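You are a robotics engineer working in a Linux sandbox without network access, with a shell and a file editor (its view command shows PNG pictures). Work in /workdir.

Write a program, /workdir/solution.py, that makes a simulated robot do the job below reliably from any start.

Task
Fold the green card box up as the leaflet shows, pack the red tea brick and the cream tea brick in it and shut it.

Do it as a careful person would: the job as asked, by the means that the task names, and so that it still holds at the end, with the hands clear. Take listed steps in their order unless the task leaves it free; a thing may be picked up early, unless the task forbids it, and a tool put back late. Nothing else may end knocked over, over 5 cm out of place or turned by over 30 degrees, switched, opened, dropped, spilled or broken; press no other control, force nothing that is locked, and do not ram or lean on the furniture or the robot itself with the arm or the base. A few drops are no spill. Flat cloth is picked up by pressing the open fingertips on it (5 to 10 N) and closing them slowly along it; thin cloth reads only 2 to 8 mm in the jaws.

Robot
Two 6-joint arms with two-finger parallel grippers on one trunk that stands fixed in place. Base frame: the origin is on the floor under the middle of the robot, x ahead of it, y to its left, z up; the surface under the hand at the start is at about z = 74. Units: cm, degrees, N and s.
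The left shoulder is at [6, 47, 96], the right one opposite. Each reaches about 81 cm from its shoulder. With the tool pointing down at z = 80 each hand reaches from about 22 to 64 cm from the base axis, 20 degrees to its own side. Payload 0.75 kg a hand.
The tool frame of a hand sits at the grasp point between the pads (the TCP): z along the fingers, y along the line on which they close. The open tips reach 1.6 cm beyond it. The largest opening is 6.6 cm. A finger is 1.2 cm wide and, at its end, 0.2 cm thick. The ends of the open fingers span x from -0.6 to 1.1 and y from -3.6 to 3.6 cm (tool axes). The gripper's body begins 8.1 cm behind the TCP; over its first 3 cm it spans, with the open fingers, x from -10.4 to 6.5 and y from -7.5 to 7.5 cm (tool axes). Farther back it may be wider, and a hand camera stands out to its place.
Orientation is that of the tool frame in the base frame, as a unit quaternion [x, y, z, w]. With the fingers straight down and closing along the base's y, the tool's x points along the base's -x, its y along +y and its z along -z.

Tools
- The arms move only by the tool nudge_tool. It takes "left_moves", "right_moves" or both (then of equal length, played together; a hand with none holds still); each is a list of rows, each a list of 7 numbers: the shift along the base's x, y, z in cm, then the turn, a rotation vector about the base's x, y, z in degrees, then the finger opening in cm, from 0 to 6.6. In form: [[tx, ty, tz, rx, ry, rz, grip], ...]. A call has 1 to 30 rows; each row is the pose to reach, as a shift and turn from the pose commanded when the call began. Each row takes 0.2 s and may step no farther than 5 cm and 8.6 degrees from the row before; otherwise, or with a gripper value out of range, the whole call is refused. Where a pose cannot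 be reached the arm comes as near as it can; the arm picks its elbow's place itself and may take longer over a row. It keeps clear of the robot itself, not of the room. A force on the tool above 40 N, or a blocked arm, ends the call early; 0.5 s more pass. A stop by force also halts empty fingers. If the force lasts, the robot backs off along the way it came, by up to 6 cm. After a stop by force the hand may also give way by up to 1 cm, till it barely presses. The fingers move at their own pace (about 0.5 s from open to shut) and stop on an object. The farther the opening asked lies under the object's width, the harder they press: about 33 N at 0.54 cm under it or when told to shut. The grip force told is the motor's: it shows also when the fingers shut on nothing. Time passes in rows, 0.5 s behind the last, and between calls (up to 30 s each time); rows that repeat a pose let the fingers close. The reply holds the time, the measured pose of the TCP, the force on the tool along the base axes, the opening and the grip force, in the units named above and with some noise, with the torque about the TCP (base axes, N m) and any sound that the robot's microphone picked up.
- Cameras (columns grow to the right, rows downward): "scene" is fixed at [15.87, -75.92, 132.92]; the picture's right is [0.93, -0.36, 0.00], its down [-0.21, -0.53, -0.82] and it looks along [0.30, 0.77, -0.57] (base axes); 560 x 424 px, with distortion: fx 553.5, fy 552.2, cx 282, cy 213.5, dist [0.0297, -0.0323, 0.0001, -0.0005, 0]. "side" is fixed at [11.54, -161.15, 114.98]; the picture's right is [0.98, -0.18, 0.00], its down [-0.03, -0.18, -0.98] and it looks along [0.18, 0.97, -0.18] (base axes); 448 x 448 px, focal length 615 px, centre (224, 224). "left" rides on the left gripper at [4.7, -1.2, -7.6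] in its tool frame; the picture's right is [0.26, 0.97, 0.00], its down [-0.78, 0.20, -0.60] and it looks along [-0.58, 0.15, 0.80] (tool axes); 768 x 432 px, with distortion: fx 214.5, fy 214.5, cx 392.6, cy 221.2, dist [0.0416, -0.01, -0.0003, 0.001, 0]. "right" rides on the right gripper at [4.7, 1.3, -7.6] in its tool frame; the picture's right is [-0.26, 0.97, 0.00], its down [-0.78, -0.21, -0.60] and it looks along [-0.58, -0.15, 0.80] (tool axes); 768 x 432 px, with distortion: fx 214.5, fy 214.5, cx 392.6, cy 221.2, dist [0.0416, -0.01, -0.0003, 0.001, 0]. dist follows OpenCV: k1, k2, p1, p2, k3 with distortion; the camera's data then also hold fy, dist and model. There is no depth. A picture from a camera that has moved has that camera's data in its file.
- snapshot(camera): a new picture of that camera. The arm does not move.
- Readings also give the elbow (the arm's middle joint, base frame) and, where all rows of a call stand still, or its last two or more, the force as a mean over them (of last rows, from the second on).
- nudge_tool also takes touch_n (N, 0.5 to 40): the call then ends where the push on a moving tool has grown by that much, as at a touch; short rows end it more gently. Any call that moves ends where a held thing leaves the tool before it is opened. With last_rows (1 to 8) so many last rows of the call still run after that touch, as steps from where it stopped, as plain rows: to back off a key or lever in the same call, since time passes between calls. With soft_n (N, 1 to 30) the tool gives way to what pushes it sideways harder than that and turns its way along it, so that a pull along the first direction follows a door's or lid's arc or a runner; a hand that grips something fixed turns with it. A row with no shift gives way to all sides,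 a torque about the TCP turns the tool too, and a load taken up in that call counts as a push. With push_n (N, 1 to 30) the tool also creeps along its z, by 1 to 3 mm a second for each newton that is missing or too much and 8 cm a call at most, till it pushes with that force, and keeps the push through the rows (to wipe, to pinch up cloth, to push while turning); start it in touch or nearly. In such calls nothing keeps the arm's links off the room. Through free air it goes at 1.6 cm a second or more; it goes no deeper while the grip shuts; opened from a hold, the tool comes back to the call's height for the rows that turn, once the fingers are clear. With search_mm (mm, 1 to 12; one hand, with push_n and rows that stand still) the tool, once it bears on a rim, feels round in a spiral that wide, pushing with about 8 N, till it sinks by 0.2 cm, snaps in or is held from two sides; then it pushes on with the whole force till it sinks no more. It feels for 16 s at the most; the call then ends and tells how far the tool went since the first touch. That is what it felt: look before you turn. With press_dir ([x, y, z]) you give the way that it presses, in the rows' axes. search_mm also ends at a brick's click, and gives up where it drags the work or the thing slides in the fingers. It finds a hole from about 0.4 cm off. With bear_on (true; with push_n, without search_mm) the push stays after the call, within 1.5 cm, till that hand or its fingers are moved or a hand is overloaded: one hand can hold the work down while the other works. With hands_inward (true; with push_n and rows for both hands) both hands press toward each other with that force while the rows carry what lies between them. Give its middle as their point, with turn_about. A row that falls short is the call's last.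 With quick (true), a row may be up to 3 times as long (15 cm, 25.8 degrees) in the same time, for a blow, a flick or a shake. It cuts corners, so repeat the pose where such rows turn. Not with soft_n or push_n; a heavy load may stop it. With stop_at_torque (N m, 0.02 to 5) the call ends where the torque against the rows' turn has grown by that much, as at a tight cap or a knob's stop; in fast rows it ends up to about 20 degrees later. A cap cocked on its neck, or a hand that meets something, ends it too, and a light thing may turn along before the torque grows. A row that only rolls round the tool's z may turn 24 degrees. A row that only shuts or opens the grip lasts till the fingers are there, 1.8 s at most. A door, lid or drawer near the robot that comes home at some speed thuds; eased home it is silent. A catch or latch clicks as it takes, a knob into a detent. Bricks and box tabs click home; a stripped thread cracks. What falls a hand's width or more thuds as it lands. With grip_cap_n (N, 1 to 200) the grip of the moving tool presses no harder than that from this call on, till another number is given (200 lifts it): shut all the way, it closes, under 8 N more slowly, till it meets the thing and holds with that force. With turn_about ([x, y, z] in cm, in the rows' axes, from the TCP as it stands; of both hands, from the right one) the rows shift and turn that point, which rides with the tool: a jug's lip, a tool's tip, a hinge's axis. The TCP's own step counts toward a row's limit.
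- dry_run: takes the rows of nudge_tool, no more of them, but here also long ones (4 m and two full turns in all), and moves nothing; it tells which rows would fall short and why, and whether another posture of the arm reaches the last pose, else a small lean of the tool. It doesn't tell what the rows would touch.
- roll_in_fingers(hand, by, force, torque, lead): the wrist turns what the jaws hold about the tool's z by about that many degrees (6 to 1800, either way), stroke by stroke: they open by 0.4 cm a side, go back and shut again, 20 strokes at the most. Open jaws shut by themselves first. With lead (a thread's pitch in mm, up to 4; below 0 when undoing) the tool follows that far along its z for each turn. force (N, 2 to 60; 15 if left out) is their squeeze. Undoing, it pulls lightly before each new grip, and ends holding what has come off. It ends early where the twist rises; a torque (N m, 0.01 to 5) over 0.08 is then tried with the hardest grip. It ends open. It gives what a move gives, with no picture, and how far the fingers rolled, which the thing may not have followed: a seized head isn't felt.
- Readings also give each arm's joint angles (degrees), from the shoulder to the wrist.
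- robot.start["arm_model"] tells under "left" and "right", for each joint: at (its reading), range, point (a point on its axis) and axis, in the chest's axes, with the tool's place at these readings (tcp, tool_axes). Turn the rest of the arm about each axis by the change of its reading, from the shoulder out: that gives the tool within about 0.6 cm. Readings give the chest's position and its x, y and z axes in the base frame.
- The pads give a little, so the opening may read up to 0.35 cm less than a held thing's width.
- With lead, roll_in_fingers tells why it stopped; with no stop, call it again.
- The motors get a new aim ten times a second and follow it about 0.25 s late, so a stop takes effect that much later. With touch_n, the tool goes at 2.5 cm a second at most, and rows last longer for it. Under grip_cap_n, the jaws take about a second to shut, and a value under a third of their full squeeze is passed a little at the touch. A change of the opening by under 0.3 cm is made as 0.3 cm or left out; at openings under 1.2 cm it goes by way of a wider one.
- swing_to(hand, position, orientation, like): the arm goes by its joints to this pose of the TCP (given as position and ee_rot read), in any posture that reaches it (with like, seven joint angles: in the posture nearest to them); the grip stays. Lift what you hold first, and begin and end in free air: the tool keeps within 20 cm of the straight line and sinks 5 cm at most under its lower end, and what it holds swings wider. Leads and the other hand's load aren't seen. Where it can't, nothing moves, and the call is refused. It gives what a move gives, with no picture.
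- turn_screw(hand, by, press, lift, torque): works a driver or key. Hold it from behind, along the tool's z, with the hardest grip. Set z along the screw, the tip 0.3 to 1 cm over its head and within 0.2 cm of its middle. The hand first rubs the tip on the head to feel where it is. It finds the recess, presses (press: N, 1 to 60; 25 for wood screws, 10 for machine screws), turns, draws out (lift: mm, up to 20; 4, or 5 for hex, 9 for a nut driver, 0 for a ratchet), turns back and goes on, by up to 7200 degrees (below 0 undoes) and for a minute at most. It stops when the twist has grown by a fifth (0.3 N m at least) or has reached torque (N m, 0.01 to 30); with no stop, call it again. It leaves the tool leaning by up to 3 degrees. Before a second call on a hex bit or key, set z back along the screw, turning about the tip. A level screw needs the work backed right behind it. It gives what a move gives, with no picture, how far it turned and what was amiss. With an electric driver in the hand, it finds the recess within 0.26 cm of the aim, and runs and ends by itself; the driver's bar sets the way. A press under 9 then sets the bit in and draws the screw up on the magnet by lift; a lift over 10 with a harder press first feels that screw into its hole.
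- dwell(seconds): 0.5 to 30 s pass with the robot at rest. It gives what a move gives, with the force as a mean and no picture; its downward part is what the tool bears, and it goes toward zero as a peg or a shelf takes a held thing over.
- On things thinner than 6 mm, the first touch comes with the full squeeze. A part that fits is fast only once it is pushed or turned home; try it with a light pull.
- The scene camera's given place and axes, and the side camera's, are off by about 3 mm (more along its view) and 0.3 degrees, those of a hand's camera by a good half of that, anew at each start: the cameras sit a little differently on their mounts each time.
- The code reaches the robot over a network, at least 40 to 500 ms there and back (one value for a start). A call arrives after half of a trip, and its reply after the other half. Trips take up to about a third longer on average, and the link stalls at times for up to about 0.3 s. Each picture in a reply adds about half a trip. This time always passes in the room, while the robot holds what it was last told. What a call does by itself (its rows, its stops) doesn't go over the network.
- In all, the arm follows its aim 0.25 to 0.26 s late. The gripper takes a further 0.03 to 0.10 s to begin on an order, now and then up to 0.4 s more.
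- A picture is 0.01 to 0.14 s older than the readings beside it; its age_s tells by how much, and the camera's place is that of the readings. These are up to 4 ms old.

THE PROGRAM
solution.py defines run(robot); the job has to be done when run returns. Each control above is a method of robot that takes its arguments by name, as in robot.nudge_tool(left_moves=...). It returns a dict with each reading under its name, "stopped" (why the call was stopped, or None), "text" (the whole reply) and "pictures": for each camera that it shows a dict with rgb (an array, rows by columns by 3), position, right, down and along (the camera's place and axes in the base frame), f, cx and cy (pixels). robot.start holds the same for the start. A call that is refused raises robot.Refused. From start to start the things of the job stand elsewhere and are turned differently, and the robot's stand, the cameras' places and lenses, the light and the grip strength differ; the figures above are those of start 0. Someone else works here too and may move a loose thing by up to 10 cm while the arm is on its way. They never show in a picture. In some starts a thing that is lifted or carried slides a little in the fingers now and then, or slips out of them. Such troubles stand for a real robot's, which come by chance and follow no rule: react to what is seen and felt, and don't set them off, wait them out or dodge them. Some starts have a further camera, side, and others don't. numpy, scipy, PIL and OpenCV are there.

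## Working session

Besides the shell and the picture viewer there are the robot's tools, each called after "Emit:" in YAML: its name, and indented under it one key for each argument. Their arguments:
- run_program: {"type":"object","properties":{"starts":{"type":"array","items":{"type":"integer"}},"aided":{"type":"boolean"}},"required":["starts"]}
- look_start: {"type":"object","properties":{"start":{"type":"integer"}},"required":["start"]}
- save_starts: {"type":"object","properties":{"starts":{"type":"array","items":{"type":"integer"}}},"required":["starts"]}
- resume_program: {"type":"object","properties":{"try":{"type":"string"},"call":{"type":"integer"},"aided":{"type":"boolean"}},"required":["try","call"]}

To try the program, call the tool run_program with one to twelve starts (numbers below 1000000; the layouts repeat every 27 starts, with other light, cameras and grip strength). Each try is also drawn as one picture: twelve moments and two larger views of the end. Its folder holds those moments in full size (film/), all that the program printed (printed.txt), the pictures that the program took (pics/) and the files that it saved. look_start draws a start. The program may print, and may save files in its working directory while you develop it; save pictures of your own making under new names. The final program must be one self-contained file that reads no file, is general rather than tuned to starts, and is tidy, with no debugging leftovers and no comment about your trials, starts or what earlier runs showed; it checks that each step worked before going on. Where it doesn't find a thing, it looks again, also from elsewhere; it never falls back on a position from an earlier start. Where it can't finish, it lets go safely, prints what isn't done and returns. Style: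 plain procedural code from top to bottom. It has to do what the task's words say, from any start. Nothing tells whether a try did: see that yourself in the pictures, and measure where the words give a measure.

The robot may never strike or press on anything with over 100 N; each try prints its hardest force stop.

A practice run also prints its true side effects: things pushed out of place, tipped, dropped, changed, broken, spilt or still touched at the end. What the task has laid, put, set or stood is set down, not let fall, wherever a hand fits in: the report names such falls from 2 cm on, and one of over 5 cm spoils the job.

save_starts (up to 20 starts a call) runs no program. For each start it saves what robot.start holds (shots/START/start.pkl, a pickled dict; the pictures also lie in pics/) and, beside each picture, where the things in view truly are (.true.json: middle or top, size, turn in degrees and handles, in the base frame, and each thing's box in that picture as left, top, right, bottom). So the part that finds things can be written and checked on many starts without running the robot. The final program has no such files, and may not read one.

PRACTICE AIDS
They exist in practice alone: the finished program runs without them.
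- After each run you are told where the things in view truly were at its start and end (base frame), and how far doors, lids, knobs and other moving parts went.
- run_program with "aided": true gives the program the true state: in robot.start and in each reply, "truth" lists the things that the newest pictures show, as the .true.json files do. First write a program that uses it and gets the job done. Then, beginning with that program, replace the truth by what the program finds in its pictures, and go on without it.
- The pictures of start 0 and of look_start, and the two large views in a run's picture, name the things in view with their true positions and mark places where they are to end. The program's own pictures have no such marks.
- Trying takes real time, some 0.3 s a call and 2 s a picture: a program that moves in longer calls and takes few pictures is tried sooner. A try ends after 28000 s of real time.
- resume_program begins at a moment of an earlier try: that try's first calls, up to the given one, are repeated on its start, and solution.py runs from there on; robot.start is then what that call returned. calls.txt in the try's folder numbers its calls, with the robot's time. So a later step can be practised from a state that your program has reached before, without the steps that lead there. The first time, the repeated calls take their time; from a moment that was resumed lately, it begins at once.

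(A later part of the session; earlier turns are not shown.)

```bash
cd /workdir && cat src/30_box.py src/40_see.py
```

```text
# ---------------------------------------------------------------- the box

CARD = 0.27


def both_sides(half):
    return half + [(u, -v) for u, v in reversed(half)]


# name: panel it hangs on, a point of its crease, the crease's axis, its outline on the flat blank
PANELS = {
    'base': (None, None, None, both_sides([(-6.9, 7.68), (6.92, 7.68)])),
    'front': ('base', (6.92, 0), (0, -1), both_sides([(6.92, 7.7), (11.02, 7.7)])),
    'top': ('front', (11.02, 0), (0, -1), both_sides([(11.02, 7.7), (11.3, 7.7), (11.3, 7.35), (11.7, 7.35)])),
    'inner': ('top', (11.7, 0), (0, -1),
              both_sides([(11.7, 7.35), (15.75, 7.1), (15.75, 5.9), (16.05, 5.8), (16.05, 2.6), (15.75, 2.5)])),
    'back': ('base', (-6.9, 0), (0, 1), both_sides([(-11.01, 7.65), (-6.9, 7.65)])),
    'lid': ('back', (-11.01, 0), (0, 1), both_sides([(-23.8, 7.25), (-11.01, 7.25)])),
    'flap': ('lid', (-23.8, 0), (0, 1), both_sides([(-27.0, 5.55), (-23.8, 6.7)]))}
SIGN = {'+': 1, '-': -1}
for tag, sign in SIGN.items():
    for name, parent, crease, axis, outline in (
            ('side', 'base', (0, 7.65), (sign, 0), [(-6.57, 7.65), (-6.57, 11.8), (6.57, 11.8), (6.57, 7.65)]),
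            ('front ear', 'side' + tag, (6.57, 7.65), (0, -1),
             [(6.57, 8.0), (6.57, 11.6), (10.2, 11.6), (12.05, 10.55), (12.05, 8.0)]),
            ('back ear', 'side' + tag, (-6.57, 7.65), (0, 1),
             [(-11.32, 7.95), (-11.32, 10.55), (-9.3, 11.6), (-6.57, 11.6), (-6.57, 7.95)]),
            ('wing', 'lid', (-11.01, 7.2), (sign, 0),
             [(-23.0, 7.2), (-21.75, 10.55), (-15.1, 10.55), (-13.8, 9.9), (-12.7, 9.1), (-11.9, 8.27), (-11.45, 7.2)])):
        PANELS[name + tag] = (parent, (crease[0], sign * crease[1]), axis, [(u, sign * v) for u, v in outline][::sign])
NAMES = list(PANELS)
ANGLE = {name: 2 + k for k, name in enumerate(NAMES) if k}
SLOTS = [[(6.27, sign * 2.4), (6.67, sign * 2.4), (6.67, sign * 6.0), (6.27, sign * 6.0)][::sign] for sign in (1, -1)]


def panel_frames(state):
    """For each panel the turn and shift that take (u, v, 0) of the flat blank to its place."""
    turns, shifts = [turn(EZ * state[2])], [np.array([state[0], state[1], TABLE + CARD / 2])]
    for name in NAMES[1:]:
        parent, crease, axis, _ = PANELS[name]
        k, crease = NAMES.index(parent), np.array([*crease, 0.0])
        fold = turn(np.array([*axis, 0.0]) * state[ANGLE[name]])
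        shifts.append(shifts[k] + turns[k] @ (crease - fold @ crease))
        turns.append(turns[k] @ fold)
    return np.array(turns), np.array(shifts)


def state_with(angles):
    state = X.copy()
    for crease in angles:
        state[ANGLE[crease]] = angles[crease]
    return state


def on_panel(name, spot, angles=()):
    """A spot of the flat blank where it would be with some creases at other angles, and its panel's axes."""
    turns, shifts = panel_frames(state_with(angles))
    k = NAMES.index(name)
    return turns[k] @ [*spot, 0] + shifts[k], turns[k]


def at(u, v, h):
    """A place given from the middle of the box's base."""
    return np.array([X[0], X[1], TABLE]) + toward(u, v, h)


def toward(u, v, h):
    return turn(EZ * X[2]) @ np.array([u, v, h], float)


def inside(outline, points):
    a = np.array(outline)
    b = np.roll(a, -1, 0)
    x, y = points[:, :1], points[:, 1:2]
    rise = np.where(b[:, 1] == a[:, 1], 1e-9, b[:, 1] - a[:, 1])
    crossed = ((a[:, 1] > y) != (b[:, 1] > y)) & (x < a[:, 0] + (y - a[:, 1]) * (b[:, 0] - a[:, 0]) / rise)
    return crossed.sum(1) % 2 == 1


def hangs_on(name, other):
    return name is not None and (name == other or hangs_on(PANELS[name][0], other))


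def borders(name):
    """The straight pieces of a panel's outline: their starts, their runs, and which of them are creases."""
    outlines = [np.array(outline) for outline in [PANELS[name][3]] + (SLOTS if name == 'base' else [])]
    starts = np.vstack(outlines)
    runs = np.vstack([np.roll(outline, -1, 0) - outline for outline in outlines])
    beyond = starts + runs / 2 + 0.08 * runs[:, ::-1] * [-1, 1] / np.linalg.norm(runs, axis=1, keepdims=True)
    joined = [PANELS[other][3] for other in NAMES if PANELS[other][0] == name or PANELS[name][0] == other]
    return starts, runs, np.any([inside(outline, beyond) for outline in joined], axis=0)


def edge_points(step=0.45):
    """Points along all outlines, on both faces of the card: their panel, their place on it, the outline's direction."""
    rows = []
    for k, (starts, runs, _) in enumerate(BORDERS):
        for start, run in zip(starts, runs):
            count = int(np.linalg.norm(run) / step)
            rows += [[k, *(start + run * (n + 0.5) / count), face * CARD / 2, *unit(run), 0]
                     for n in range(count) for face in (1, -1)]
    rows = np.array(rows)
    return rows[:, 0].astype(int), rows[:, 1:4], rows[:, 4:]


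def outline_points(state):
    turns, shifts = panel_frames(state)
    return np.einsum('nij,nj->ni', turns[EDGE_PANEL], EDGE_POINT) + shifts[EDGE_PANEL]


def cast(frames, eye, rays):
    """How far rays from an eye go till they meet the card, and whether they meet green there: cut edges are brown."""
    far, green = np.full(len(rays), np.inf), np.zeros(len(rays), bool)
    for own, shift, (starts, runs, creases) in zip(*frames, BORDERS):
        origin, d = (eye - shift) @ own, rays @ own + 1e-9
        w = starts - origin[:2]
        det = d[:, :1] * runs[:, 1] - d[:, 1:2] * runs[:, 0]
        t, f = (w[:, 0] * runs[:, 1] - w[:, 1] * runs[:, 0]) / det, (w[:, 0] * d[:, 1:2] - w[:, 1] * d[:, :1]) / det
        crosses = (f >= 0) & (f < 1) & (t > 0)
        face = (np.sign(origin[2]) * CARD / 2 - origin[2]) / d[:, 2:]
        on_face = (face > 0) & ((crosses & (t > face)).sum(1, keepdims=True) % 2 == 1)
        hits = np.hstack([np.where(crosses & (np.abs(origin[2] + t * d[:, 2:]) <= CARD / 2), t, np.inf),
                          np.where(on_face, face, np.inf)])
        nearer = hits.min(1) < far
        far[nearer], green[nearer] = hits.min(1)[nearer], np.r_[creases, True][hits[nearer].argmin(1)]
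    return far, green


BORDERS = [borders(name) for name in NAMES]
EDGE_PANEL, EDGE_POINT, EDGE_RUN = edge_points()
MOVED_BY = np.array([[hangs_on(name, other) for other in NAMES[1:]] for name in NAMES])
# ---------------------------------------------------------------- seeing

# the outline of a fingertip in tool axes, from the inner face of the finger
FINGERTIP = np.array([(1.2, 0.75, 0.0), (0.9, 0.0, 1.6), (-0.13, 0.0, 1.6), (-0.58, 0.1, 0.0)])


def take(name):
    picture = NOW['robot'].snapshot(camera=name)['pictures'][name]
    return make_view(name, picture)


def make_view(name, picture):
    """A picture with its camera's data and with the arms' readings."""
    left, _, right = np.linalg.svd(np.column_stack([picture['right'], picture['down'], picture['along']]))
    smooth = cv2.GaussianBlur(picture['rgb'].astype('f4'), (0, 0), 0.7)
    green = (smooth[..., 1] - 0.5 * (smooth[..., 0] + smooth[..., 2])) / (smooth[..., 1] + 12)
    view = dict(name=name, rgb=picture['rgb'], green=green, place=np.array(picture['position'], float), axes=left @ right,
                focal=np.array([picture['f'], picture.get('fy', picture['f'])]), middle=np.array([picture['cx'], picture['cy']]),
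                dist=picture.get('dist', np.zeros(5)), joints={hand: read_joints(hand) for hand in HANDS},
                opening=NOW['reply'].get(name + '_grip_width'))
    view['hidden'] = robot_mask(view)
    return view


def camera_pose(view, state):
    """The camera's true place and axes, and how it moves with each unknown (turn in rad, shift at the origin)."""
    name, place, M = view['name'], view['place'], view['axes']
    moves = np.zeros((6, len(state)))
    if name in HANDS:
        p0, M0 = chain(name, view['joints'][name])[:2]
        p1, M1, axis, point = chain(name, view['joints'][name] + state[OFFSET[name]])
        place, M = p1 + M1 @ M0.T @ (place - p0), M1 @ M0.T @ M
        moves[:, OFFSET[name]] = np.vstack([axis.T, np.cross(point, axis).T]) * RAD
    mount = state[MOUNT[name]]
    moves[:, MOUNT[name]] = np.block([[np.zeros((3, 3)), M * RAD], [M, np.cross(place, M.T).T * RAD]])
    if len(state) > len(X):
        moves[:, len(X):] = moves[:, MOUNT[name]]
        mount = mount + state[len(X):]
    return place + M @ mount[:3], M @ turn(mount[3:]), moves


def project(view, camera, points):
    d = (points - camera[0]) @ camera[1]
    x, y = d[..., 0] / np.maximum(d[..., 2], 1e-3), d[..., 1] / np.maximum(d[..., 2], 1e-3)
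    k1, k2, p1, p2, k3 = view['dist']
    r2 = np.minimum(x * x + y * y, 4.6)
    bulge = 1 + k1 * r2 + k2 * r2 ** 2 + k3 * r2 ** 3
    return view['middle'] + view['focal'] * np.stack([x * bulge + 2 * p1 * x * y + p2 * (r2 + 2 * x * x),
                                                      y * bulge + p1 * (r2 + 2 * y * y) + 2 * p2 * x * y], -1)


def block(xs, ys, zs):
    return [(x, y, z) for x in xs for y in ys for z in zs]


def hand_hulls(grip):
    """Corners of convex pieces that hold the fingers and the gripper's body, in tool axes."""
    hulls = []
    for side in (1, -1):
        cuts = [block(xs, side * (grip / 2 + np.array(ys)), [z]) for z, xs, ys in (
            (1.5, (-0.15, 1.05), (-0.08, 0.15)), (-4.0, (-1.3, 2.3), (0.15, 2.2)),
            (-5.2, (-1.5, 3.05), (0.15, 2.6)), (-8.3, (-1.6, 3.05), (0.2, 2.7)))]
        hulls += [cuts[0] + cuts[1], cuts[1] + cuts[2] + cuts[3]]
    hulls += [block((-3.0, 3.0), (-7.5, 7.5), (-8.1, -11.0)), block((-3.0, 3.0), (-4.0, 4.0), (-11.0, -20.0)),
              block((-10.4, -3.0), (-2.5, 2.5), (-8.6, -14.5)), block((3.0, 6.5), (-2.8, 2.8), (-7.4, -12.0))]
    return [np.array(hull) for hull in hulls]


def robot_mask(view):
    """Where the robot's own parts may be in the picture."""
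    camera, hulls = camera_pose(view, X), [np.array(block((-15, PLATE[0]), (-58, 58), (78, PLATE[1])))]
    for hand in HANDS:
        p, M, _, point = chain(hand, view['joints'][hand] + X[OFFSET[hand]])
        pieces = [p + hull @ M.T for hull in hand_hulls(opening(hand))]
        cube = np.array(block(*[(-3.0, 3.0)] * 3))
        links = [np.vstack([a + cube, b + cube]) for a, b in (point[1:3], point[2:4])]
        hulls += pieces[:4] if hand == view['name'] else pieces + links
    mask = np.zeros(view['green'].shape, 'u1')
    for hull in hulls:
        i, j = np.triu_indices(len(hull), 1)
        f = np.linspace(0, 1, 7)[:, None, None]
        points = (hull[i] * (1 - f) + hull[j] * f).reshape(-1, 3)
        points = points[(points - camera[0]) @ camera[1][:, 2] > 0.3]
        if len(points) > 2:
            cv2.fillConvexPoly(mask, cv2.convexHull(np.clip(project(view, camera, points), -3000, 3000).astype('i4')), 1)
    return cv2.dilate(mask, np.ones((9, 9), 'u1'))


def in_sight(view, camera, points):
    """Pixels of some points, and which of them lie in the picture clear of the robot."""
    pixels = project(view, camera, points)
    seen = ((points - camera[0]) @ camera[1][:, 2] > 1.5) & (pixels > 3).all(1)
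    seen &= (pixels < np.array(view['green'].shape[::-1]) - 4).all(1)
    seen[seen] = view['hidden'][pixels[seen, 1].astype(int), pixels[seen, 0].astype(int)] == 0
    return pixels, seen


def edges_in_view(view, state, panels):
    """Where the green of some panels should end in a picture: panel, pixel, normal, and its change with each unknown."""
    camera, frames = camera_pose(view, state), panel_frames(state)
    points = outline_points(state)
    pixels, seen = in_sight(view, camera, points)
    behind = camera[0] + (points - camera[0]) * (camera[0][2] - TABLE) / np.maximum(camera[0][2] - points[:, 2:], 0.1)
    index = np.flatnonzero(seen & panels[EDGE_PANEL] & (on_table(behind) > 0.5))
    panel, points, pixels = EDGE_PANEL[index], points[index], pixels[index]
    rays, run = points - camera[0], np.einsum('nij,nj->ni', frames[0][panel], EDGE_RUN[index])
    slope = (project(view, camera, points[:, None] + 0.01 * np.eye(3)) - pixels[:, None]) / 0.01
    normal = np.einsum('ni,nij->nj', run, slope)[:, ::-1] * [-1, 1]
    normal /= np.linalg.norm(normal, axis=1, keepdims=True) + 1e-9
    pull = np.einsum('nij,nj->ni', slope, normal)
    pixel_aside = pull / (pull ** 2).sum(1, keepdims=True)
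    far, green = (part.reshape(2, -1) for part in
                  cast(frames, camera[0], np.vstack([rays - 0.3 * pixel_aside, rays + 0.3 * pixel_aside])))
    way = green[0].astype(int) - green[1]
    seen = (way != 0) & (far.max(0) > 0.985)
    wide = 1.5 * (way[:, None] * pixel_aside)[seen]
    green = cast(frames, camera[0], np.vstack([rays[seen] - wide, rays[seen] + wide]))[1].reshape(2, -1)
    seen[seen] = green[0] & ~green[1]
    moves = -camera[2]
    moves[3:5, :2] = np.eye(2)
    moves[:, 2] = np.r_[EZ, np.cross(frames[1][0], EZ)] * RAD
    for name, own, shift in list(zip(NAMES, *frames))[1:]:
        axis = own @ [*PANELS[name][2], 0]
        moves[:, ANGLE[name]] = np.r_[axis, np.cross(shift + own @ [*PANELS[name][1], 0], axis)] * RAD
    pull = (pull * way[:, None])[seen]
    change = np.hstack([np.cross(points[seen], pull), pull]) @ moves
    change[:, 3:17] *= MOVED_BY[panel[seen]]
    return panel[seen], pixels[seen], (normal * way[:, None])[seen], change


def find_edges(view, pixels, normal, reach):
    """How far along each normal the green ends, and whether it does so within reach."""
    step = 0.5 if reach.max() < 12 else 1.0
    k = round(1.5 / step)
    along = np.arange(-reach.max() - 2.5, reach.max() + 2.6, step)
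    line = (pixels[:, None] + along[None, :, None] * normal[:, None]).astype('f4')
    green = cv2.remap(view['green'], line[..., 0], line[..., 1], cv2.INTER_LINEAR, borderMode=cv2.BORDER_REPLICATE)
    hidden = cv2.remap(view['hidden'], line[..., 0], line[..., 1], cv2.INTER_NEAREST, borderValue=1) > 0
    fall, along = green[:, :-2 * k] - green[:, 2 * k:], along[k:-k]
    fall[hidden[:, :-2 * k] | hidden[:, 2 * k:]] = 0
    peak = (fall >= np.roll(fall, 1, 1)) & (fall > np.roll(fall, -1, 1)) & (fall > 0.05) & (green[:, :-2 * k] > 0.075)
    score = np.where(peak & (np.abs(along) <= reach[:, None]), np.minimum(fall, 0.125), 0)
    score *= np.exp(-0.7 * (along / reach[:, None]) ** 2)
    best, rows = np.clip(score.argmax(1), 1, len(along) - 2), np.arange(len(pixels))
    a, b, c = fall[rows, best - 1], fall[rows, best], fall[rows, best + 1]
    return along[best] + step * np.clip(0.5 * (a - c) / np.minimum(a - 2 * b + c, -1e-6), -0.5, 0.5), score[rows, best] > 0


def robust_step(change, offset, found, spread, weight, moved):
    """The step that explains the offsets best, heeding stray ones little, and how much is known after it."""
    step = np.zeros(len(weight))
    for _ in range(4):
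        trust = found / (1 + ((offset - change @ step) / spread) ** 2) ** 2 / (2 * spread) ** 2
        info = change.T @ (trust[:, None] * change) + weight
        step = np.linalg.solve(info, change.T @ (trust * offset) - weight @ moved)
    return step, info


def fit(view, guess, panels, doubts):
    """Fits some panels' edges to a picture, seeking them as widely as the doubts ask.

    Gives the state, its covariance, and for each panel how many edge points were met and how many sought."""
    prior = np.r_[X, np.zeros(6)]
    cov = np.diag(np.r_[np.zeros(len(X)), [0.03] * 3, [0.08] * 3] ** 2)
    cov[:len(X), :len(X)] = COV
    weight = np.linalg.inv(cov)
    state, info = np.r_[guess, np.zeros(6)], weight
    for share in (1, 0.6, 0.35, 0.2, 0.1, 0, 0):
        panel, pixels, normal, change = edges_in_view(view, state, panels)
        if len(panel) < 10:
            return guess, COV, np.zeros(len(NAMES)), np.ones(len(NAMES))
        known = change[:, :len(X)]
        reach = np.clip(2.2 * share * np.sqrt(((known @ doubts) * known).sum(1)), 3, 50)
        offset, found = find_edges(view, pixels, normal, reach)
        step, info = robust_step(change, offset, found, np.maximum(reach / 4, 0.6), weight, state - prior)
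        state = state + step
    met = found & (np.abs(offset - change @ step) < 1.2)
    return (state[:len(X)], np.linalg.inv(info)[:len(X), :len(X)],
            np.bincount(panel[met], minlength=len(NAMES)), np.bincount(panel, minlength=len(NAMES)))


def scan(view, state, k, others):
    """The angle of the k-th crease that fits a picture best, while some other creases are in doubt too."""
    spread = np.sqrt(np.diag(COV)[3:17])
    angles = np.arange(max(X[3 + k] - 3 * spread[k], 0), min(X[3 + k] + 3 * spread[k], 125), 2.5)
    state, scores = state.copy(), []
    for angle in angles:
        state[3 + k] = angle
        _, pixels, normal, change = edges_in_view(view, state, MOVED_BY[:, k])
        reach = np.minimum(2.5 + np.abs(change[:, 3 + k]) + np.abs(change[:, 3:17]) @ (spread * others), 30)
        offset, found = find_edges(view, pixels, normal, reach) if len(pixels) else (0, 0)
        scores.append(np.sum(found * (1.5 - (offset / reach) ** 2) - 0.5) - 2 * ((angle - X[3 + k]) / spread[k]) ** 2)
    return angles[np.argmax(scores)] if scores else X[3 + k]


def match(view, guess, doubts):
    """Fits the panels whose place is known well, and then finds the others, from the base outward."""
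    loose = np.diag(COV)[3:17] > 6 ** 2
    scale = np.ones(len(X))
    scale[3:17][loose] = 5 / np.sqrt(np.diag(doubts)[3:17][loose])
    doubts = doubts * scale * scale[:, None]
    result = fit(view, guess, ~MOVED_BY[:, loose].any(1), doubts)
    if loose.any():
        state = result[0].copy()
        for k in np.flatnonzero(loose):
            loose[k] = False
            state[3 + k] = scan(view, state, k, loose)
        result = fit(view, state, np.ones(len(NAMES), bool), doubts * 0.5)
    return result


def merit(result):
    return 1.5 * result[2].sum() - 0.5 * result[3].sum()


def accept(result):
    good = result[2].sum() > max(0.55 * result[3].sum(), 25)
    if good:
        X[:], COV[:] = result[0], (result[1] + result[1].T) / 2
        NOW['unmet'] = [name for name, met, sought in zip(NAMES, *result[2:]) if name != 'base' and met < 0.35 * sought - 4]
    NOW['fit'] = result[2], result[3]  # dev
    return good


def update(view, tries=5):
    """Improves what is known by a picture, if the model fits it."""
    chance, spread, results = np.random.default_rng(0), np.linalg.cholesky(COV), []
    for k in range(tries):
        guess = X + (spread @ chance.normal(size=len(X)) if k else 0)
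        guess[3:17] = X[3:17]
        results.append(match(view, guess, COV))
        if results[-1][2].sum() > 0.8 * results[-1][3].sum():
            break
    return accept(max(results, key=merit))


def sight_fingertips(view):
    """Learns how a hand's camera sits on its mount from the outline of the open fingertips in a picture."""
    hand, mount = view['name'], MOUNT[view['name']]
    dark = dict(green=0.5 - cv2.GaussianBlur(view['rgb'].mean(2).astype('f4'), (0, 0), 0.7) / 510, hidden=0 * view['hidden'])
    p, M = chain(hand, view['joints'][hand] + X[OFFSET[hand]])[:2]
    f = np.linspace(0.2, 0.8, 6)[:, None, None]
    corners = np.array([(FINGERTIP + EY * view['opening'] / 2) * [1, side, 1] for side in (1, -1)])
    points = p + np.vstack([ends[:-1] * (1 - f) + ends[1:] * f for ends in corners]).reshape(-1, 3) @ M.T
    run = np.vstack([np.diff(ends, axis=0) * side + 0 * f for ends, side in zip(corners, (1, -1))]).reshape(-1, 3) @ M.T
    state, weight = X.copy(), np.linalg.inv(COV)
    for reach in (12, 7, 4, 3):
        camera = camera_pose(view, state)
        pixels = project(view, camera, points)
        slope = (project(view, camera, points[:, None] + 0.01 * np.eye(3)) - pixels[:, None]) / 0.01
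        normal = np.einsum('ni,nij->nj', run, slope)[:, ::-1] * [-1, 1]
        normal /= np.linalg.norm(normal, axis=1, keepdims=True)
        pull, change = np.einsum('nij,nj->ni', slope, normal), np.zeros((len(points), len(X)))
        change[:, mount] = -np.hstack([np.cross(points, pull), pull]) @ camera[2][:, mount]
        offset, found = find_edges(dark, pixels, normal, np.full(len(points), float(reach)))
        step, info = robust_step(change, offset, found, reach / 4, weight, state - X)
        state = state + step
    if (found & (np.abs(offset - change @ step) < 1)).mean() > 0.7:
        X[:], COV[:] = state, np.linalg.inv((info + info.T) / 2)


def doubt(index, by):
    """Allows for a change in part of the state."""
    index = np.arange(len(X))[index]
    COV[index, index] += np.square(by)


# ---------------------------------------------------------------- finding things on the table

CELL = 0.5


def level_cells(middle, half, height, cell=CELL):
    steps = np.arange(-half, half + cell / 2, cell)
    x, y = np.meshgrid(middle[0] + steps, middle[1] + steps)
    return np.stack([x, y, np.full_like(x, height)], -1)


def from_above(view, image, cells):
    """A picture laid onto level cells, and which of these it shows."""
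    pixels, seen = in_sight(view, camera_pose(view, X), cells.reshape(-1, 3))
    pixels = pixels.reshape(*cells.shape[:2], 2).astype('f4')
    return cv2.remap(image, pixels[..., 0], pixels[..., 1], cv2.INTER_LINEAR), seen.reshape(cells.shape[:2])


def matches(image, cells, pattern, angles):
    """For each angle the best fit of a pattern, turned about its middle, to an image on cells: score, x, y, angle."""
    half, rows = len(pattern) // 2, []
    for angle in angles:
        turned = cv2.warpAffine(pattern, cv2.getRotationMatrix2D((half, half), -float(angle), 1), pattern.shape)
        _, score, _, (column, row) = cv2.minMaxLoc(cv2.matchTemplate(image, turned, cv2.TM_CCORR))
        rows.append([score, *cells[row + half, column + half, :2], angle])
    return np.array(rows)


def find_box(view, distance, angle):
    """Seeks the box's outline in a picture, up to some distance and angle from where it is thought to be."""
    eye, near, wide = camera_pose(view, X)[0], level_cells(X, 32, TABLE), level_cells(X, 32 + distance, TABLE)
    shape = np.isfinite(cast(panel_frames(X), eye, near.reshape(-1, 3) - eye)[0]).reshape(near.shape[:2]).astype('f4')
    green, seen = from_above(view, np.clip((view['green'] - 0.13) / 0.06, -1, 1) * (view['rgb'].max(2) > 45), wide)
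    found = matches((green * seen).astype('f4'), wide, shape - cv2.GaussianBlur(shape, (0, 0), 3),
                    np.arange(-angle, angle, 3))
    peaks = found[found[:, 0] >= maximum_filter1d(found[:, 0], 9)]
    before, results = (X.copy(), COV.copy()), []
    COV[:3], COV[:, :3] = 0, 0
    doubt(slice(0, 3), (1.5, 1.5, 3))
    for _, x, y, change in peaks[np.argsort(-peaks[:, 0])][:3]:
        X[:3] = x, y, wrap(before[0][2] + change)
        results.append(match(view, X, COV))
    X[:], COV[:] = before
    return accept(max(results, key=merit))
```

```bash
cd /workdir && cat src/42_find.py src/45_room.py src/50_moves.py
```

```text
def brick_print(cell):
    """What a brick's top looks like: a frame and lettering on its ground."""
    x, y, _ = np.abs(level_cells((0, 0), 6, 0, 0.05)).transpose(2, 0, 1)
    ink = (np.abs(np.maximum(x - 4.0, y - 1.68)) < 0.08) + 0.3 * ((x < 2.2) & (y < 1.1))
    picture = cv2.GaussianBlur((0.5 * ((x < 4.5) & (y < 2.2)) - ink).astype('f4'), (0, 0), 16 * cell)
    picture = picture[::round(cell / 0.05), ::round(cell / 0.05)]
    picture = picture - cv2.GaussianBlur(picture, (0, 0), 3)
    return picture / np.abs(picture).sum()


def find_brick(view, colour, middle, half, cell, under=0.0):
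    """The place near some middle that looks most like a brick of a colour: score, x, y and angle."""
    rgb, cells = view['rgb'].astype('f4') + 20, level_cells(middle, half + 6, TABLE + BRICK[2] + under, cell)
    red = rgb[..., 0] / rgb[..., 1]
    image, seen = from_above(view, np.log(red if colour == 'red' else rgb[..., 2]), cells)
    tint = cv2.blur(from_above(view, red, cells)[0], (round(2 / cell),) * 2)
    detail = cv2.GaussianBlur(image, (0, 0), 0.7) - cv2.GaussianBlur(image, (0, 0), 3)
    detail *= (seen & ((tint > 1.25) if colour == 'red' else (tint > 0.8) & (tint < 1.3))) / (
        cv2.GaussianBlur(np.abs(detail), (0, 0), 5) + 0.012)
    found = matches(detail, cells, brick_print(cell), np.arange(0, 180, 40 * cell))
    angle = found[found[:, 0].argmax(), 3]
    found = matches(detail, cells, brick_print(cell), angle + np.linspace(-30, 30, 7) * cell)
    return found[found[:, 0].argmax()]


def map_table(views):
    """Notes where the green floor was seen, and the near edge of the table, where the floor gives way to it."""
    cells = level_cells((45, 0), 55, TABLE)
    count, light = np.zeros((2, *cells.shape[:2]), 'f4')
    for view in views:
        green, seen = from_above(view, view['green'], cells)
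        seen &= (np.linalg.norm(cells - view['place'], axis=2) < 90) & (from_above(view, view['rgb'].max(2), cells)[0] > 45)
        eye = camera_pose(view, X)[0]
        card = np.isfinite(cast(panel_frames(X), eye, cells.reshape(-1, 3) - eye)[0]).reshape(seen.shape)
        seen = cv2.erode((seen & ~card).astype('u1'), np.ones((5, 5)))
        count, light = count + seen, light + seen * np.clip((0.12 - green) / 0.04, -1, 1)
    vote = light / np.maximum(count, 1)
    rise = [cv2.Sobel(vote, -1, *order) * cv2.erode((count > 0).astype('u1'), np.ones((3, 3))) for order in ((1, 0), (0, 1))]
    edges = []
    for azimuth in range(-80, 81):
        depth, normal = cells @ heading(azimuth), heading(azimuth)
        sums = np.bincount((depth[depth > 0] / CELL).astype(int), (rise[0] * normal[0] + rise[1] * normal[1])[depth > 0])
        sums = np.convolve(sums[:90], [1, 2, 2, 2, 1], 'same')
        edges.append((sums.max(), azimuth, (sums.argmax() + 0.5) * CELL))
    NOW['edge'] = max(edges)[1:]
    NOW['floor'] = cells[vote < -0.5, :2]


def on_table(points):
    """How far some points lie beyond the table's near edge."""
    return points @ heading(NOW['edge'][0]) - NOW['edge'][1]


# the leaflet's green drawings, and white places between them: along its foot, and up its board
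DRAWINGS = [(-15, 22.4), (-4.7, 23.1), (5.3, 23.1), (15.2, 23.1), (-15, 14.6), (-5, 14), (4.5, 13.8), (15.1, 14.5),
            (-10.2, 5.5), (10, 4.9)]
MARGINS = [(-10, 23), (0.3, 23), (10.2, 23), (-10, 14.5), (-0.2, 14), (9.8, 14), (-18, 5), (0, 5), (18, 5), (-10, 18.5)]
LEAFLET_LEAN, LEAFLET_SIZE = 28, np.array([21.0, 19.0, 26.5])


def find_leaflet(views):
    """Notes the middle of the leaflet's foot and the way it faces from."""
    along, up = np.array(DRAWINGS + MARGINS).T
    signs = np.repeat([1, -1], 10)
    greens = [cv2.GaussianBlur(np.clip(view['green'], 0.02, 0.15), (0, 0), 2) for view in views]
    best = (-np.inf, np.array([65, 15, TABLE]), NOW['edge'][0])
    for half, cell, angles in ((45, 1.5, np.arange(-32, 33, 4)), (2, 0.5, np.arange(-4, 5))):
        feet, middle = level_cells(best[1], half, TABLE, cell).reshape(-1, 3), best[2]
        for azimuth in middle + angles:
            board = heading(azimuth) * np.sin(LEAFLET_LEAN * RAD) + EZ * np.cos(LEAFLET_LEAN * RAD)
            points = feet[:, None] + along[:, None] * heading(azimuth - 90) + up[:, None] * board
            score = np.zeros(len(feet))
            for view, green in zip(views, greens):
                values, seen = from_above(view, green, points)
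                seen &= ((view['place'] - feet) @ np.cross(heading(azimuth - 90), board) > 8)[:, None]
                mean = (values * seen).sum(1, keepdims=True) / np.maximum(seen.sum(1, keepdims=True), 1)
                score += ((values - mean) * seen) @ signs
            best = max(best, (score.max(), feet[score.argmax()], azimuth), key=lambda row: row[0])
    NOW['leaflet'] = best[1:]
    NOW['score'] = best[0]  # dev


def gap_to_leaflet(points):
    """How far each of some points is from the leaflet and its stand."""
    foot, azimuth = NOW['leaflet']
    depth, along, height = np.moveaxis((points - foot) @ turn(EZ * azimuth), -1, 0)
    cos, sin = ray(LEAFLET_LEAN)
    return np.max([np.abs(along) - LEAFLET_SIZE[0], depth - LEAFLET_SIZE[1], height - LEAFLET_SIZE[2],
                   height * sin - depth * cos], axis=0)
# ---------------------------------------------------------------- keeping clear

PLATE = np.array([17.0, 83.0])  # how far ahead and how high the robot's own stand reaches
BODY = np.array([[(-1.5, -4.0, -8.1), (3.0, 4.0, -4.5)], [(-3.0, -7.5, -11.0), (3.0, 7.5, -8.1)],
                 [(-3.0, -4.0, -23.0), (3.0, 4.0, -11.0)], [(-10.4, -2.5, -14.5), (-3.0, 2.5, -8.6)],
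                 [(3.0, -2.8, -12.0), (6.5, 2.8, -7.4)]])
BODY_POINTS = np.array([point for low, high in BODY for point in block(*np.linspace(low, high, 3).T)])
SHUT_FINGERS = np.array([[(-0.5, -1.0, -1.0), (1.4, 1.0, 0.5)], [(-1.0, -1.8, -3.0), (2.1, 1.8, -1.0)],
                         [(-1.4, -2.5, -8.1), (3.0, 2.5, -3.0)]])
TIP = np.array([0.35, 0.0, 1.74])  # the fingers' ends in tool axes, when shut
BRICK = np.array([9.0, 4.4, 1.7])


def other(hand):
    return HANDS[1 - HANDS.index(hand)]


def tip_of(side, grip):
    """The end of one finger's inner face, in tool axes."""
    return TIP + EY * side * grip / 2


def tips(way):
    return np.array([p + M @ tip_of(side, grip) for p, M, grip in way for side in (1, -1)])


def gap_to_hand(pose, points, fingers=True):
    """How far the nearest of some points is from a gripper's body, or from that and its fingers."""
    boxes = np.vstack([BODY, SHUT_FINGERS + np.outer((-1, 1), EY) * pose[2] / 2]) if fingers else BODY
    local = ((points - pose[0]) @ pose[1])[:, None]
    return np.linalg.norm(local - np.clip(local, boxes[:, 0], boxes[:, 1]), axis=2).min(initial=99)


def gap_to_brick(brick, points):
    """How far the nearest of some points is from a brick on the table."""
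    local = np.abs((points - [*brick[:2], TABLE]) @ turn(EZ * brick[2]))
    return np.linalg.norm(np.maximum(local - BRICK * [0.5, 0.5, 1], 0), axis=1).min()


def gap_to_things(points, but=None):
    """How far the nearest of some points is from the leaflet and the bricks."""
    return min([gap_to_leaflet(points).min()] + [gap_to_brick(BRICKS[colour], points) for colour in BRICKS if colour != but])


def raised_card(angles=()):
    """Points along the edges of the card that stand up from the table, with some creases at other angles."""
    points = outline_points(state_with(angles))[::3]
    return points[points[:, 2] > TABLE + 1]


def forearm(hand, pose):
    return np.linspace(*chain(hand, joints(hand, *pose[:2]))[3][2:4], 7)


def gap_between(hand, pose, other_pose):
    """How far apart the two arms are."""
    poses = {hand: pose, other(hand): other_pose}
    bodies = [np.vstack([poses[name][0] + BODY_POINTS @ poses[name][1].T, tips([poses[name]])]) for name in HANDS]
    links = [forearm(name, poses[name]) for name in HANDS]
    return min(np.linalg.norm(links[0][:, None] - links[1], axis=2).min() - 7,
               *(min(gap_to_hand(poses[name], bodies[1 - k], False), gap_to_hand(poses[name], links[1 - k], False) - 3.5)
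                 for k, name in enumerate(HANDS)))


def gaps_to_fixtures(way):
    """What a way has to spare toward the robot's stand, the table and the leaflet."""
    points = np.vstack([p + BODY_POINTS @ M.T for p, M, _ in way])
    return [np.linalg.norm(np.maximum(points[:, ::2] - PLATE, 0), axis=1).min() - 2.2, points[:, 2].min() - TABLE - 0.8,
            gap_to_leaflet(np.vstack([points, tips(way)])).min() - 1.5]


def room(hand, way, other_way=()):
    """What a way of (place, axes, opening) has to spare, in cm or in pairs of degrees; below 0 it will not do."""
    spare = [margin(hand, way) / 2, *gaps_to_fixtures(way)]
    if min(spare) > 0:
        spare += [gap_between(hand, pose, other_pose) - 2.5 for pose in way for other_pose in other_way]
    return min(spare)


def gaps(hand, pose, card):
    """What a pose in free air has to spare toward each kind of thing."""
    return np.array([*gaps_to_fixtures([pose]), gap_between(hand, pose, aimed(other(hand))) - 2.5,
                     gap_to_hand(pose, card) - 1.5, tips([pose])[:, 2].min() - TABLE - 3])
# ---------------------------------------------------------------- getting about and looking

EYE, SIGHT = np.array([4.7, 0.0, -7.6]), np.array([-0.34, 0.0, 0.94])  # a hand's camera and its clearest view
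DETOURS = ((0, 0), (4, 0), (9, 2), (15, 5), (6, 12), (14, 22))  # up, and back toward the shoulder


def own_way(hand, p):
    """The azimuth from a hand's shoulder to a place."""
    d = p - ARM[hand]['shoulder']
    return np.arctan2(d[1], d[0]) / RAD


def travel(hand, p, M, grip):
    """Goes through free air by the joints, with a detour where the straight way is tighter than its ends."""
    card, start, goal, best = raised_card(), aimed(hand), (p, M, grip), (-np.inf, None)
    enough = np.minimum(np.minimum(gaps(hand, start, card), gaps(hand, goal, card)), 1.5) - 0.3
    for detours in sorted(itertools.product(DETOURS, DETOURS), key=np.sum):
        stops = [joints(hand, p + EZ * up - heading(own_way(hand, p)) * back, M)
                 for (p, M, _), (up, back) in zip((start, start, goal, goal), ((0, 0), *detours, (0, 0)))]
        stops[0], stops[1:3] = ARM[hand]['aim'] + X[OFFSET[hand]], np.clip(stops[1:3], JOINT_LOW, JOINT_HIGH)
        path = [q for a, b in zip(stops, stops[1:])
                for q in np.linspace(a, b, 1 + int(np.ceil((np.abs(b - a) / [3, 3, 4, 7, 7, 8]).max())))[1:]] or stops[-1:]
        grips = np.linspace(start[2], grip, len(path) + 1)[1:]
        spare = np.inf
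        for q, width in zip(path, grips):
            spare = min(spare, (gaps(hand, (*chain(hand, q)[:2], width), card) - enough).min())
            if spare < best[0]:
                break
        else:
            best = spare, list(zip(path, grips))
        if best[0] >= 0:
            break
    if best[0] < 0: print(f'tight travel {hand} {best[0]:.1f}')  # dev
    ARM[hand]['trim'] = np.zeros(6)
    run_joints(hand, best[1], push=(0, 0, 0))
    recall_command(hand)


def park(hand):
    p = np.array([30, 32 if hand == 'left' else -32, TABLE + 27])
    pose = p, leaning(own_way(hand, p), 0), 6.6
    if not is_at(hand, pose):
        travel(hand, *pose)


def let_go(hand):
    """Stops pushing, opens the fingers a little and draws them back into free air."""
    p, M, grip = aimed(hand)
    if gaps(hand, (p, M, grip), raised_card())[4:].min() < 0:
        go(hand, grip=min(opening(hand) + 1.2, 6.6), push=(0, 0, 0), grip_cap_n=200)
        shift(hand, EZ * 2 - M[:, 2] * 5)


def viewpoints(hand, target, distance=22):
    """Poses from which a hand's camera sees a place, each from another side."""
    card = raised_card()
    for skew, roll, usual in ((0, 0, 0), (-25, 80, 20), (25, -80, 20), (0, 150, 20), (0, -150, 20)):
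        for tilt, far in sorted(itertools.product(range(-20, 46, 5), (0, 4, 9)), key=lambda way: abs(way[0] - usual) + 3 * way[1]):
            M = leaning(own_way(hand, target) + skew, tilt, roll)
            pose = target - M @ (EYE + SIGHT * (distance + far)), M, 6.6
            if margin(hand, [pose]) > 3 and gaps(hand, pose, card).min() > 1:
                yield pose
                break


def expect(angles, spread=25):
    """Notes at about which angles some creases should now be."""
    for name in angles:
        k = ANGLE[name]
        X[k], COV[k], COV[:, k] = angles[name], 0, 0
        COV[k, k] = spread ** 2


def unknown():
    return [name for name in ANGLE if COV[ANGLE[name], ANGLE[name]] > 6 ** 2]


def look(hand, here=True):
    """Finds the box and the creases in doubt with a hand's camera: from where it is, then from other sides."""
    doubt(slice(0, 3), (0.4, 0.4, 1.2))
    doubt(OFFSET[hand], 0.1)
    doubt(slice(3, 17), np.where(X[3:17] > 3, 1.5, 0.1))
    middles = [on_panel(name, np.mean(PANELS[name][3], 0))[0] for name in unknown()]
    doubted, seen = set(), False
    for pose in itertools.chain([None] * here, viewpoints(hand, np.mean(middles or [at(0, 0, 0)], 0))):
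        if pose:
            travel(hand, *pose)
        view = take(hand)
        found = update(view) or (pose is not None and find_box(view, 14, 45))
        report(hand, found)  # dev
        if found:
            unmet = {name for name in NOW['unmet'] if X[ANGLE[name]] > 3} - doubted
            expect({name: X[ANGLE[name]] for name in unmet}, 15)
            doubted, seen = doubted | unmet, True
            if not unknown():
                return
    if not seen:
        raise GiveUp('the box is not to be seen')


def is_at(hand, pose):
    p, M, _ = aimed(hand)
    return np.linalg.norm(p - pose[0]) < 1.5 and np.linalg.norm(turn_of(M @ pose[1].T)) < 5


def approach(hand, pose_for):
    """Goes to a pose that is given by the box's place, and checks that place from there."""
    if not is_at(hand, pose_for()):
        travel(hand, *pose_for())
        before = X[:3].copy()
        look(hand)
        if apart(X[:3], before) > 3:
            raise Jam('the box has been moved')
    if not is_at(hand, pose_for()):
        travel(hand, *pose_for())


def till(done, step, tries, what, find=None):
    """Repeats a step till it has worked; after a move that ended early the hands let go and look anew."""
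    for _ in range(tries):
        if done():
            return
        try:
            step()
        except Jam as jam:
            print('JAM', NOW['robot'].n, what, jam)  # dev
            back_off()
            look('left', False)
            if find:
                find()
    if not done():
        raise GiveUp(what)


def back_off():
    for move in (let_go, park):
        for hand in HANDS:
            with contextlib.suppress(Jam):
                move(hand)


def overview():
    """Pictures of the whole table, from both hands and from the fixed camera."""
    views = []
    park('right')
    for hand, side in zip(HANDS, (-1, 1)):
        for azimuth in (62 * side, 40 * side):
            travel(hand, ARM[hand]['shoulder'] + heading(azimuth) * 36 + EZ * 6, leaning(azimuth, 10), 6.6)
            views.append(take(hand))
        park(hand)
    return [take('scene')] + views


def survey():
    """Finds the card, the table's edge, the leaflet and the bricks, and learns how far off the arms' readings are."""
    views = overview()
    for view in views[1:]:
        sight_fingertips(view)
    X[:3] = USUAL
    if not any(find_box(view, 25, 180) for view in views):
        raise GiveUp('the card is not to be seen')
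    for view in views:
        doubt(slice(0, 3), 0.3)
        update(view)
    for hand in HANDS[::-1]:
        map_table(views)
        find_leaflet(views)
        for pose in itertools.islice(viewpoints(hand, at(-4, 0, 0)), 3):
            travel(hand, *pose)
            view = take(hand)
            found = update(view) or find_box(view, 14, 45)
            report(hand, found)  # dev
        park(hand)
    for colour in ('red', 'cream'):
        seek_brick(colour, views)
```

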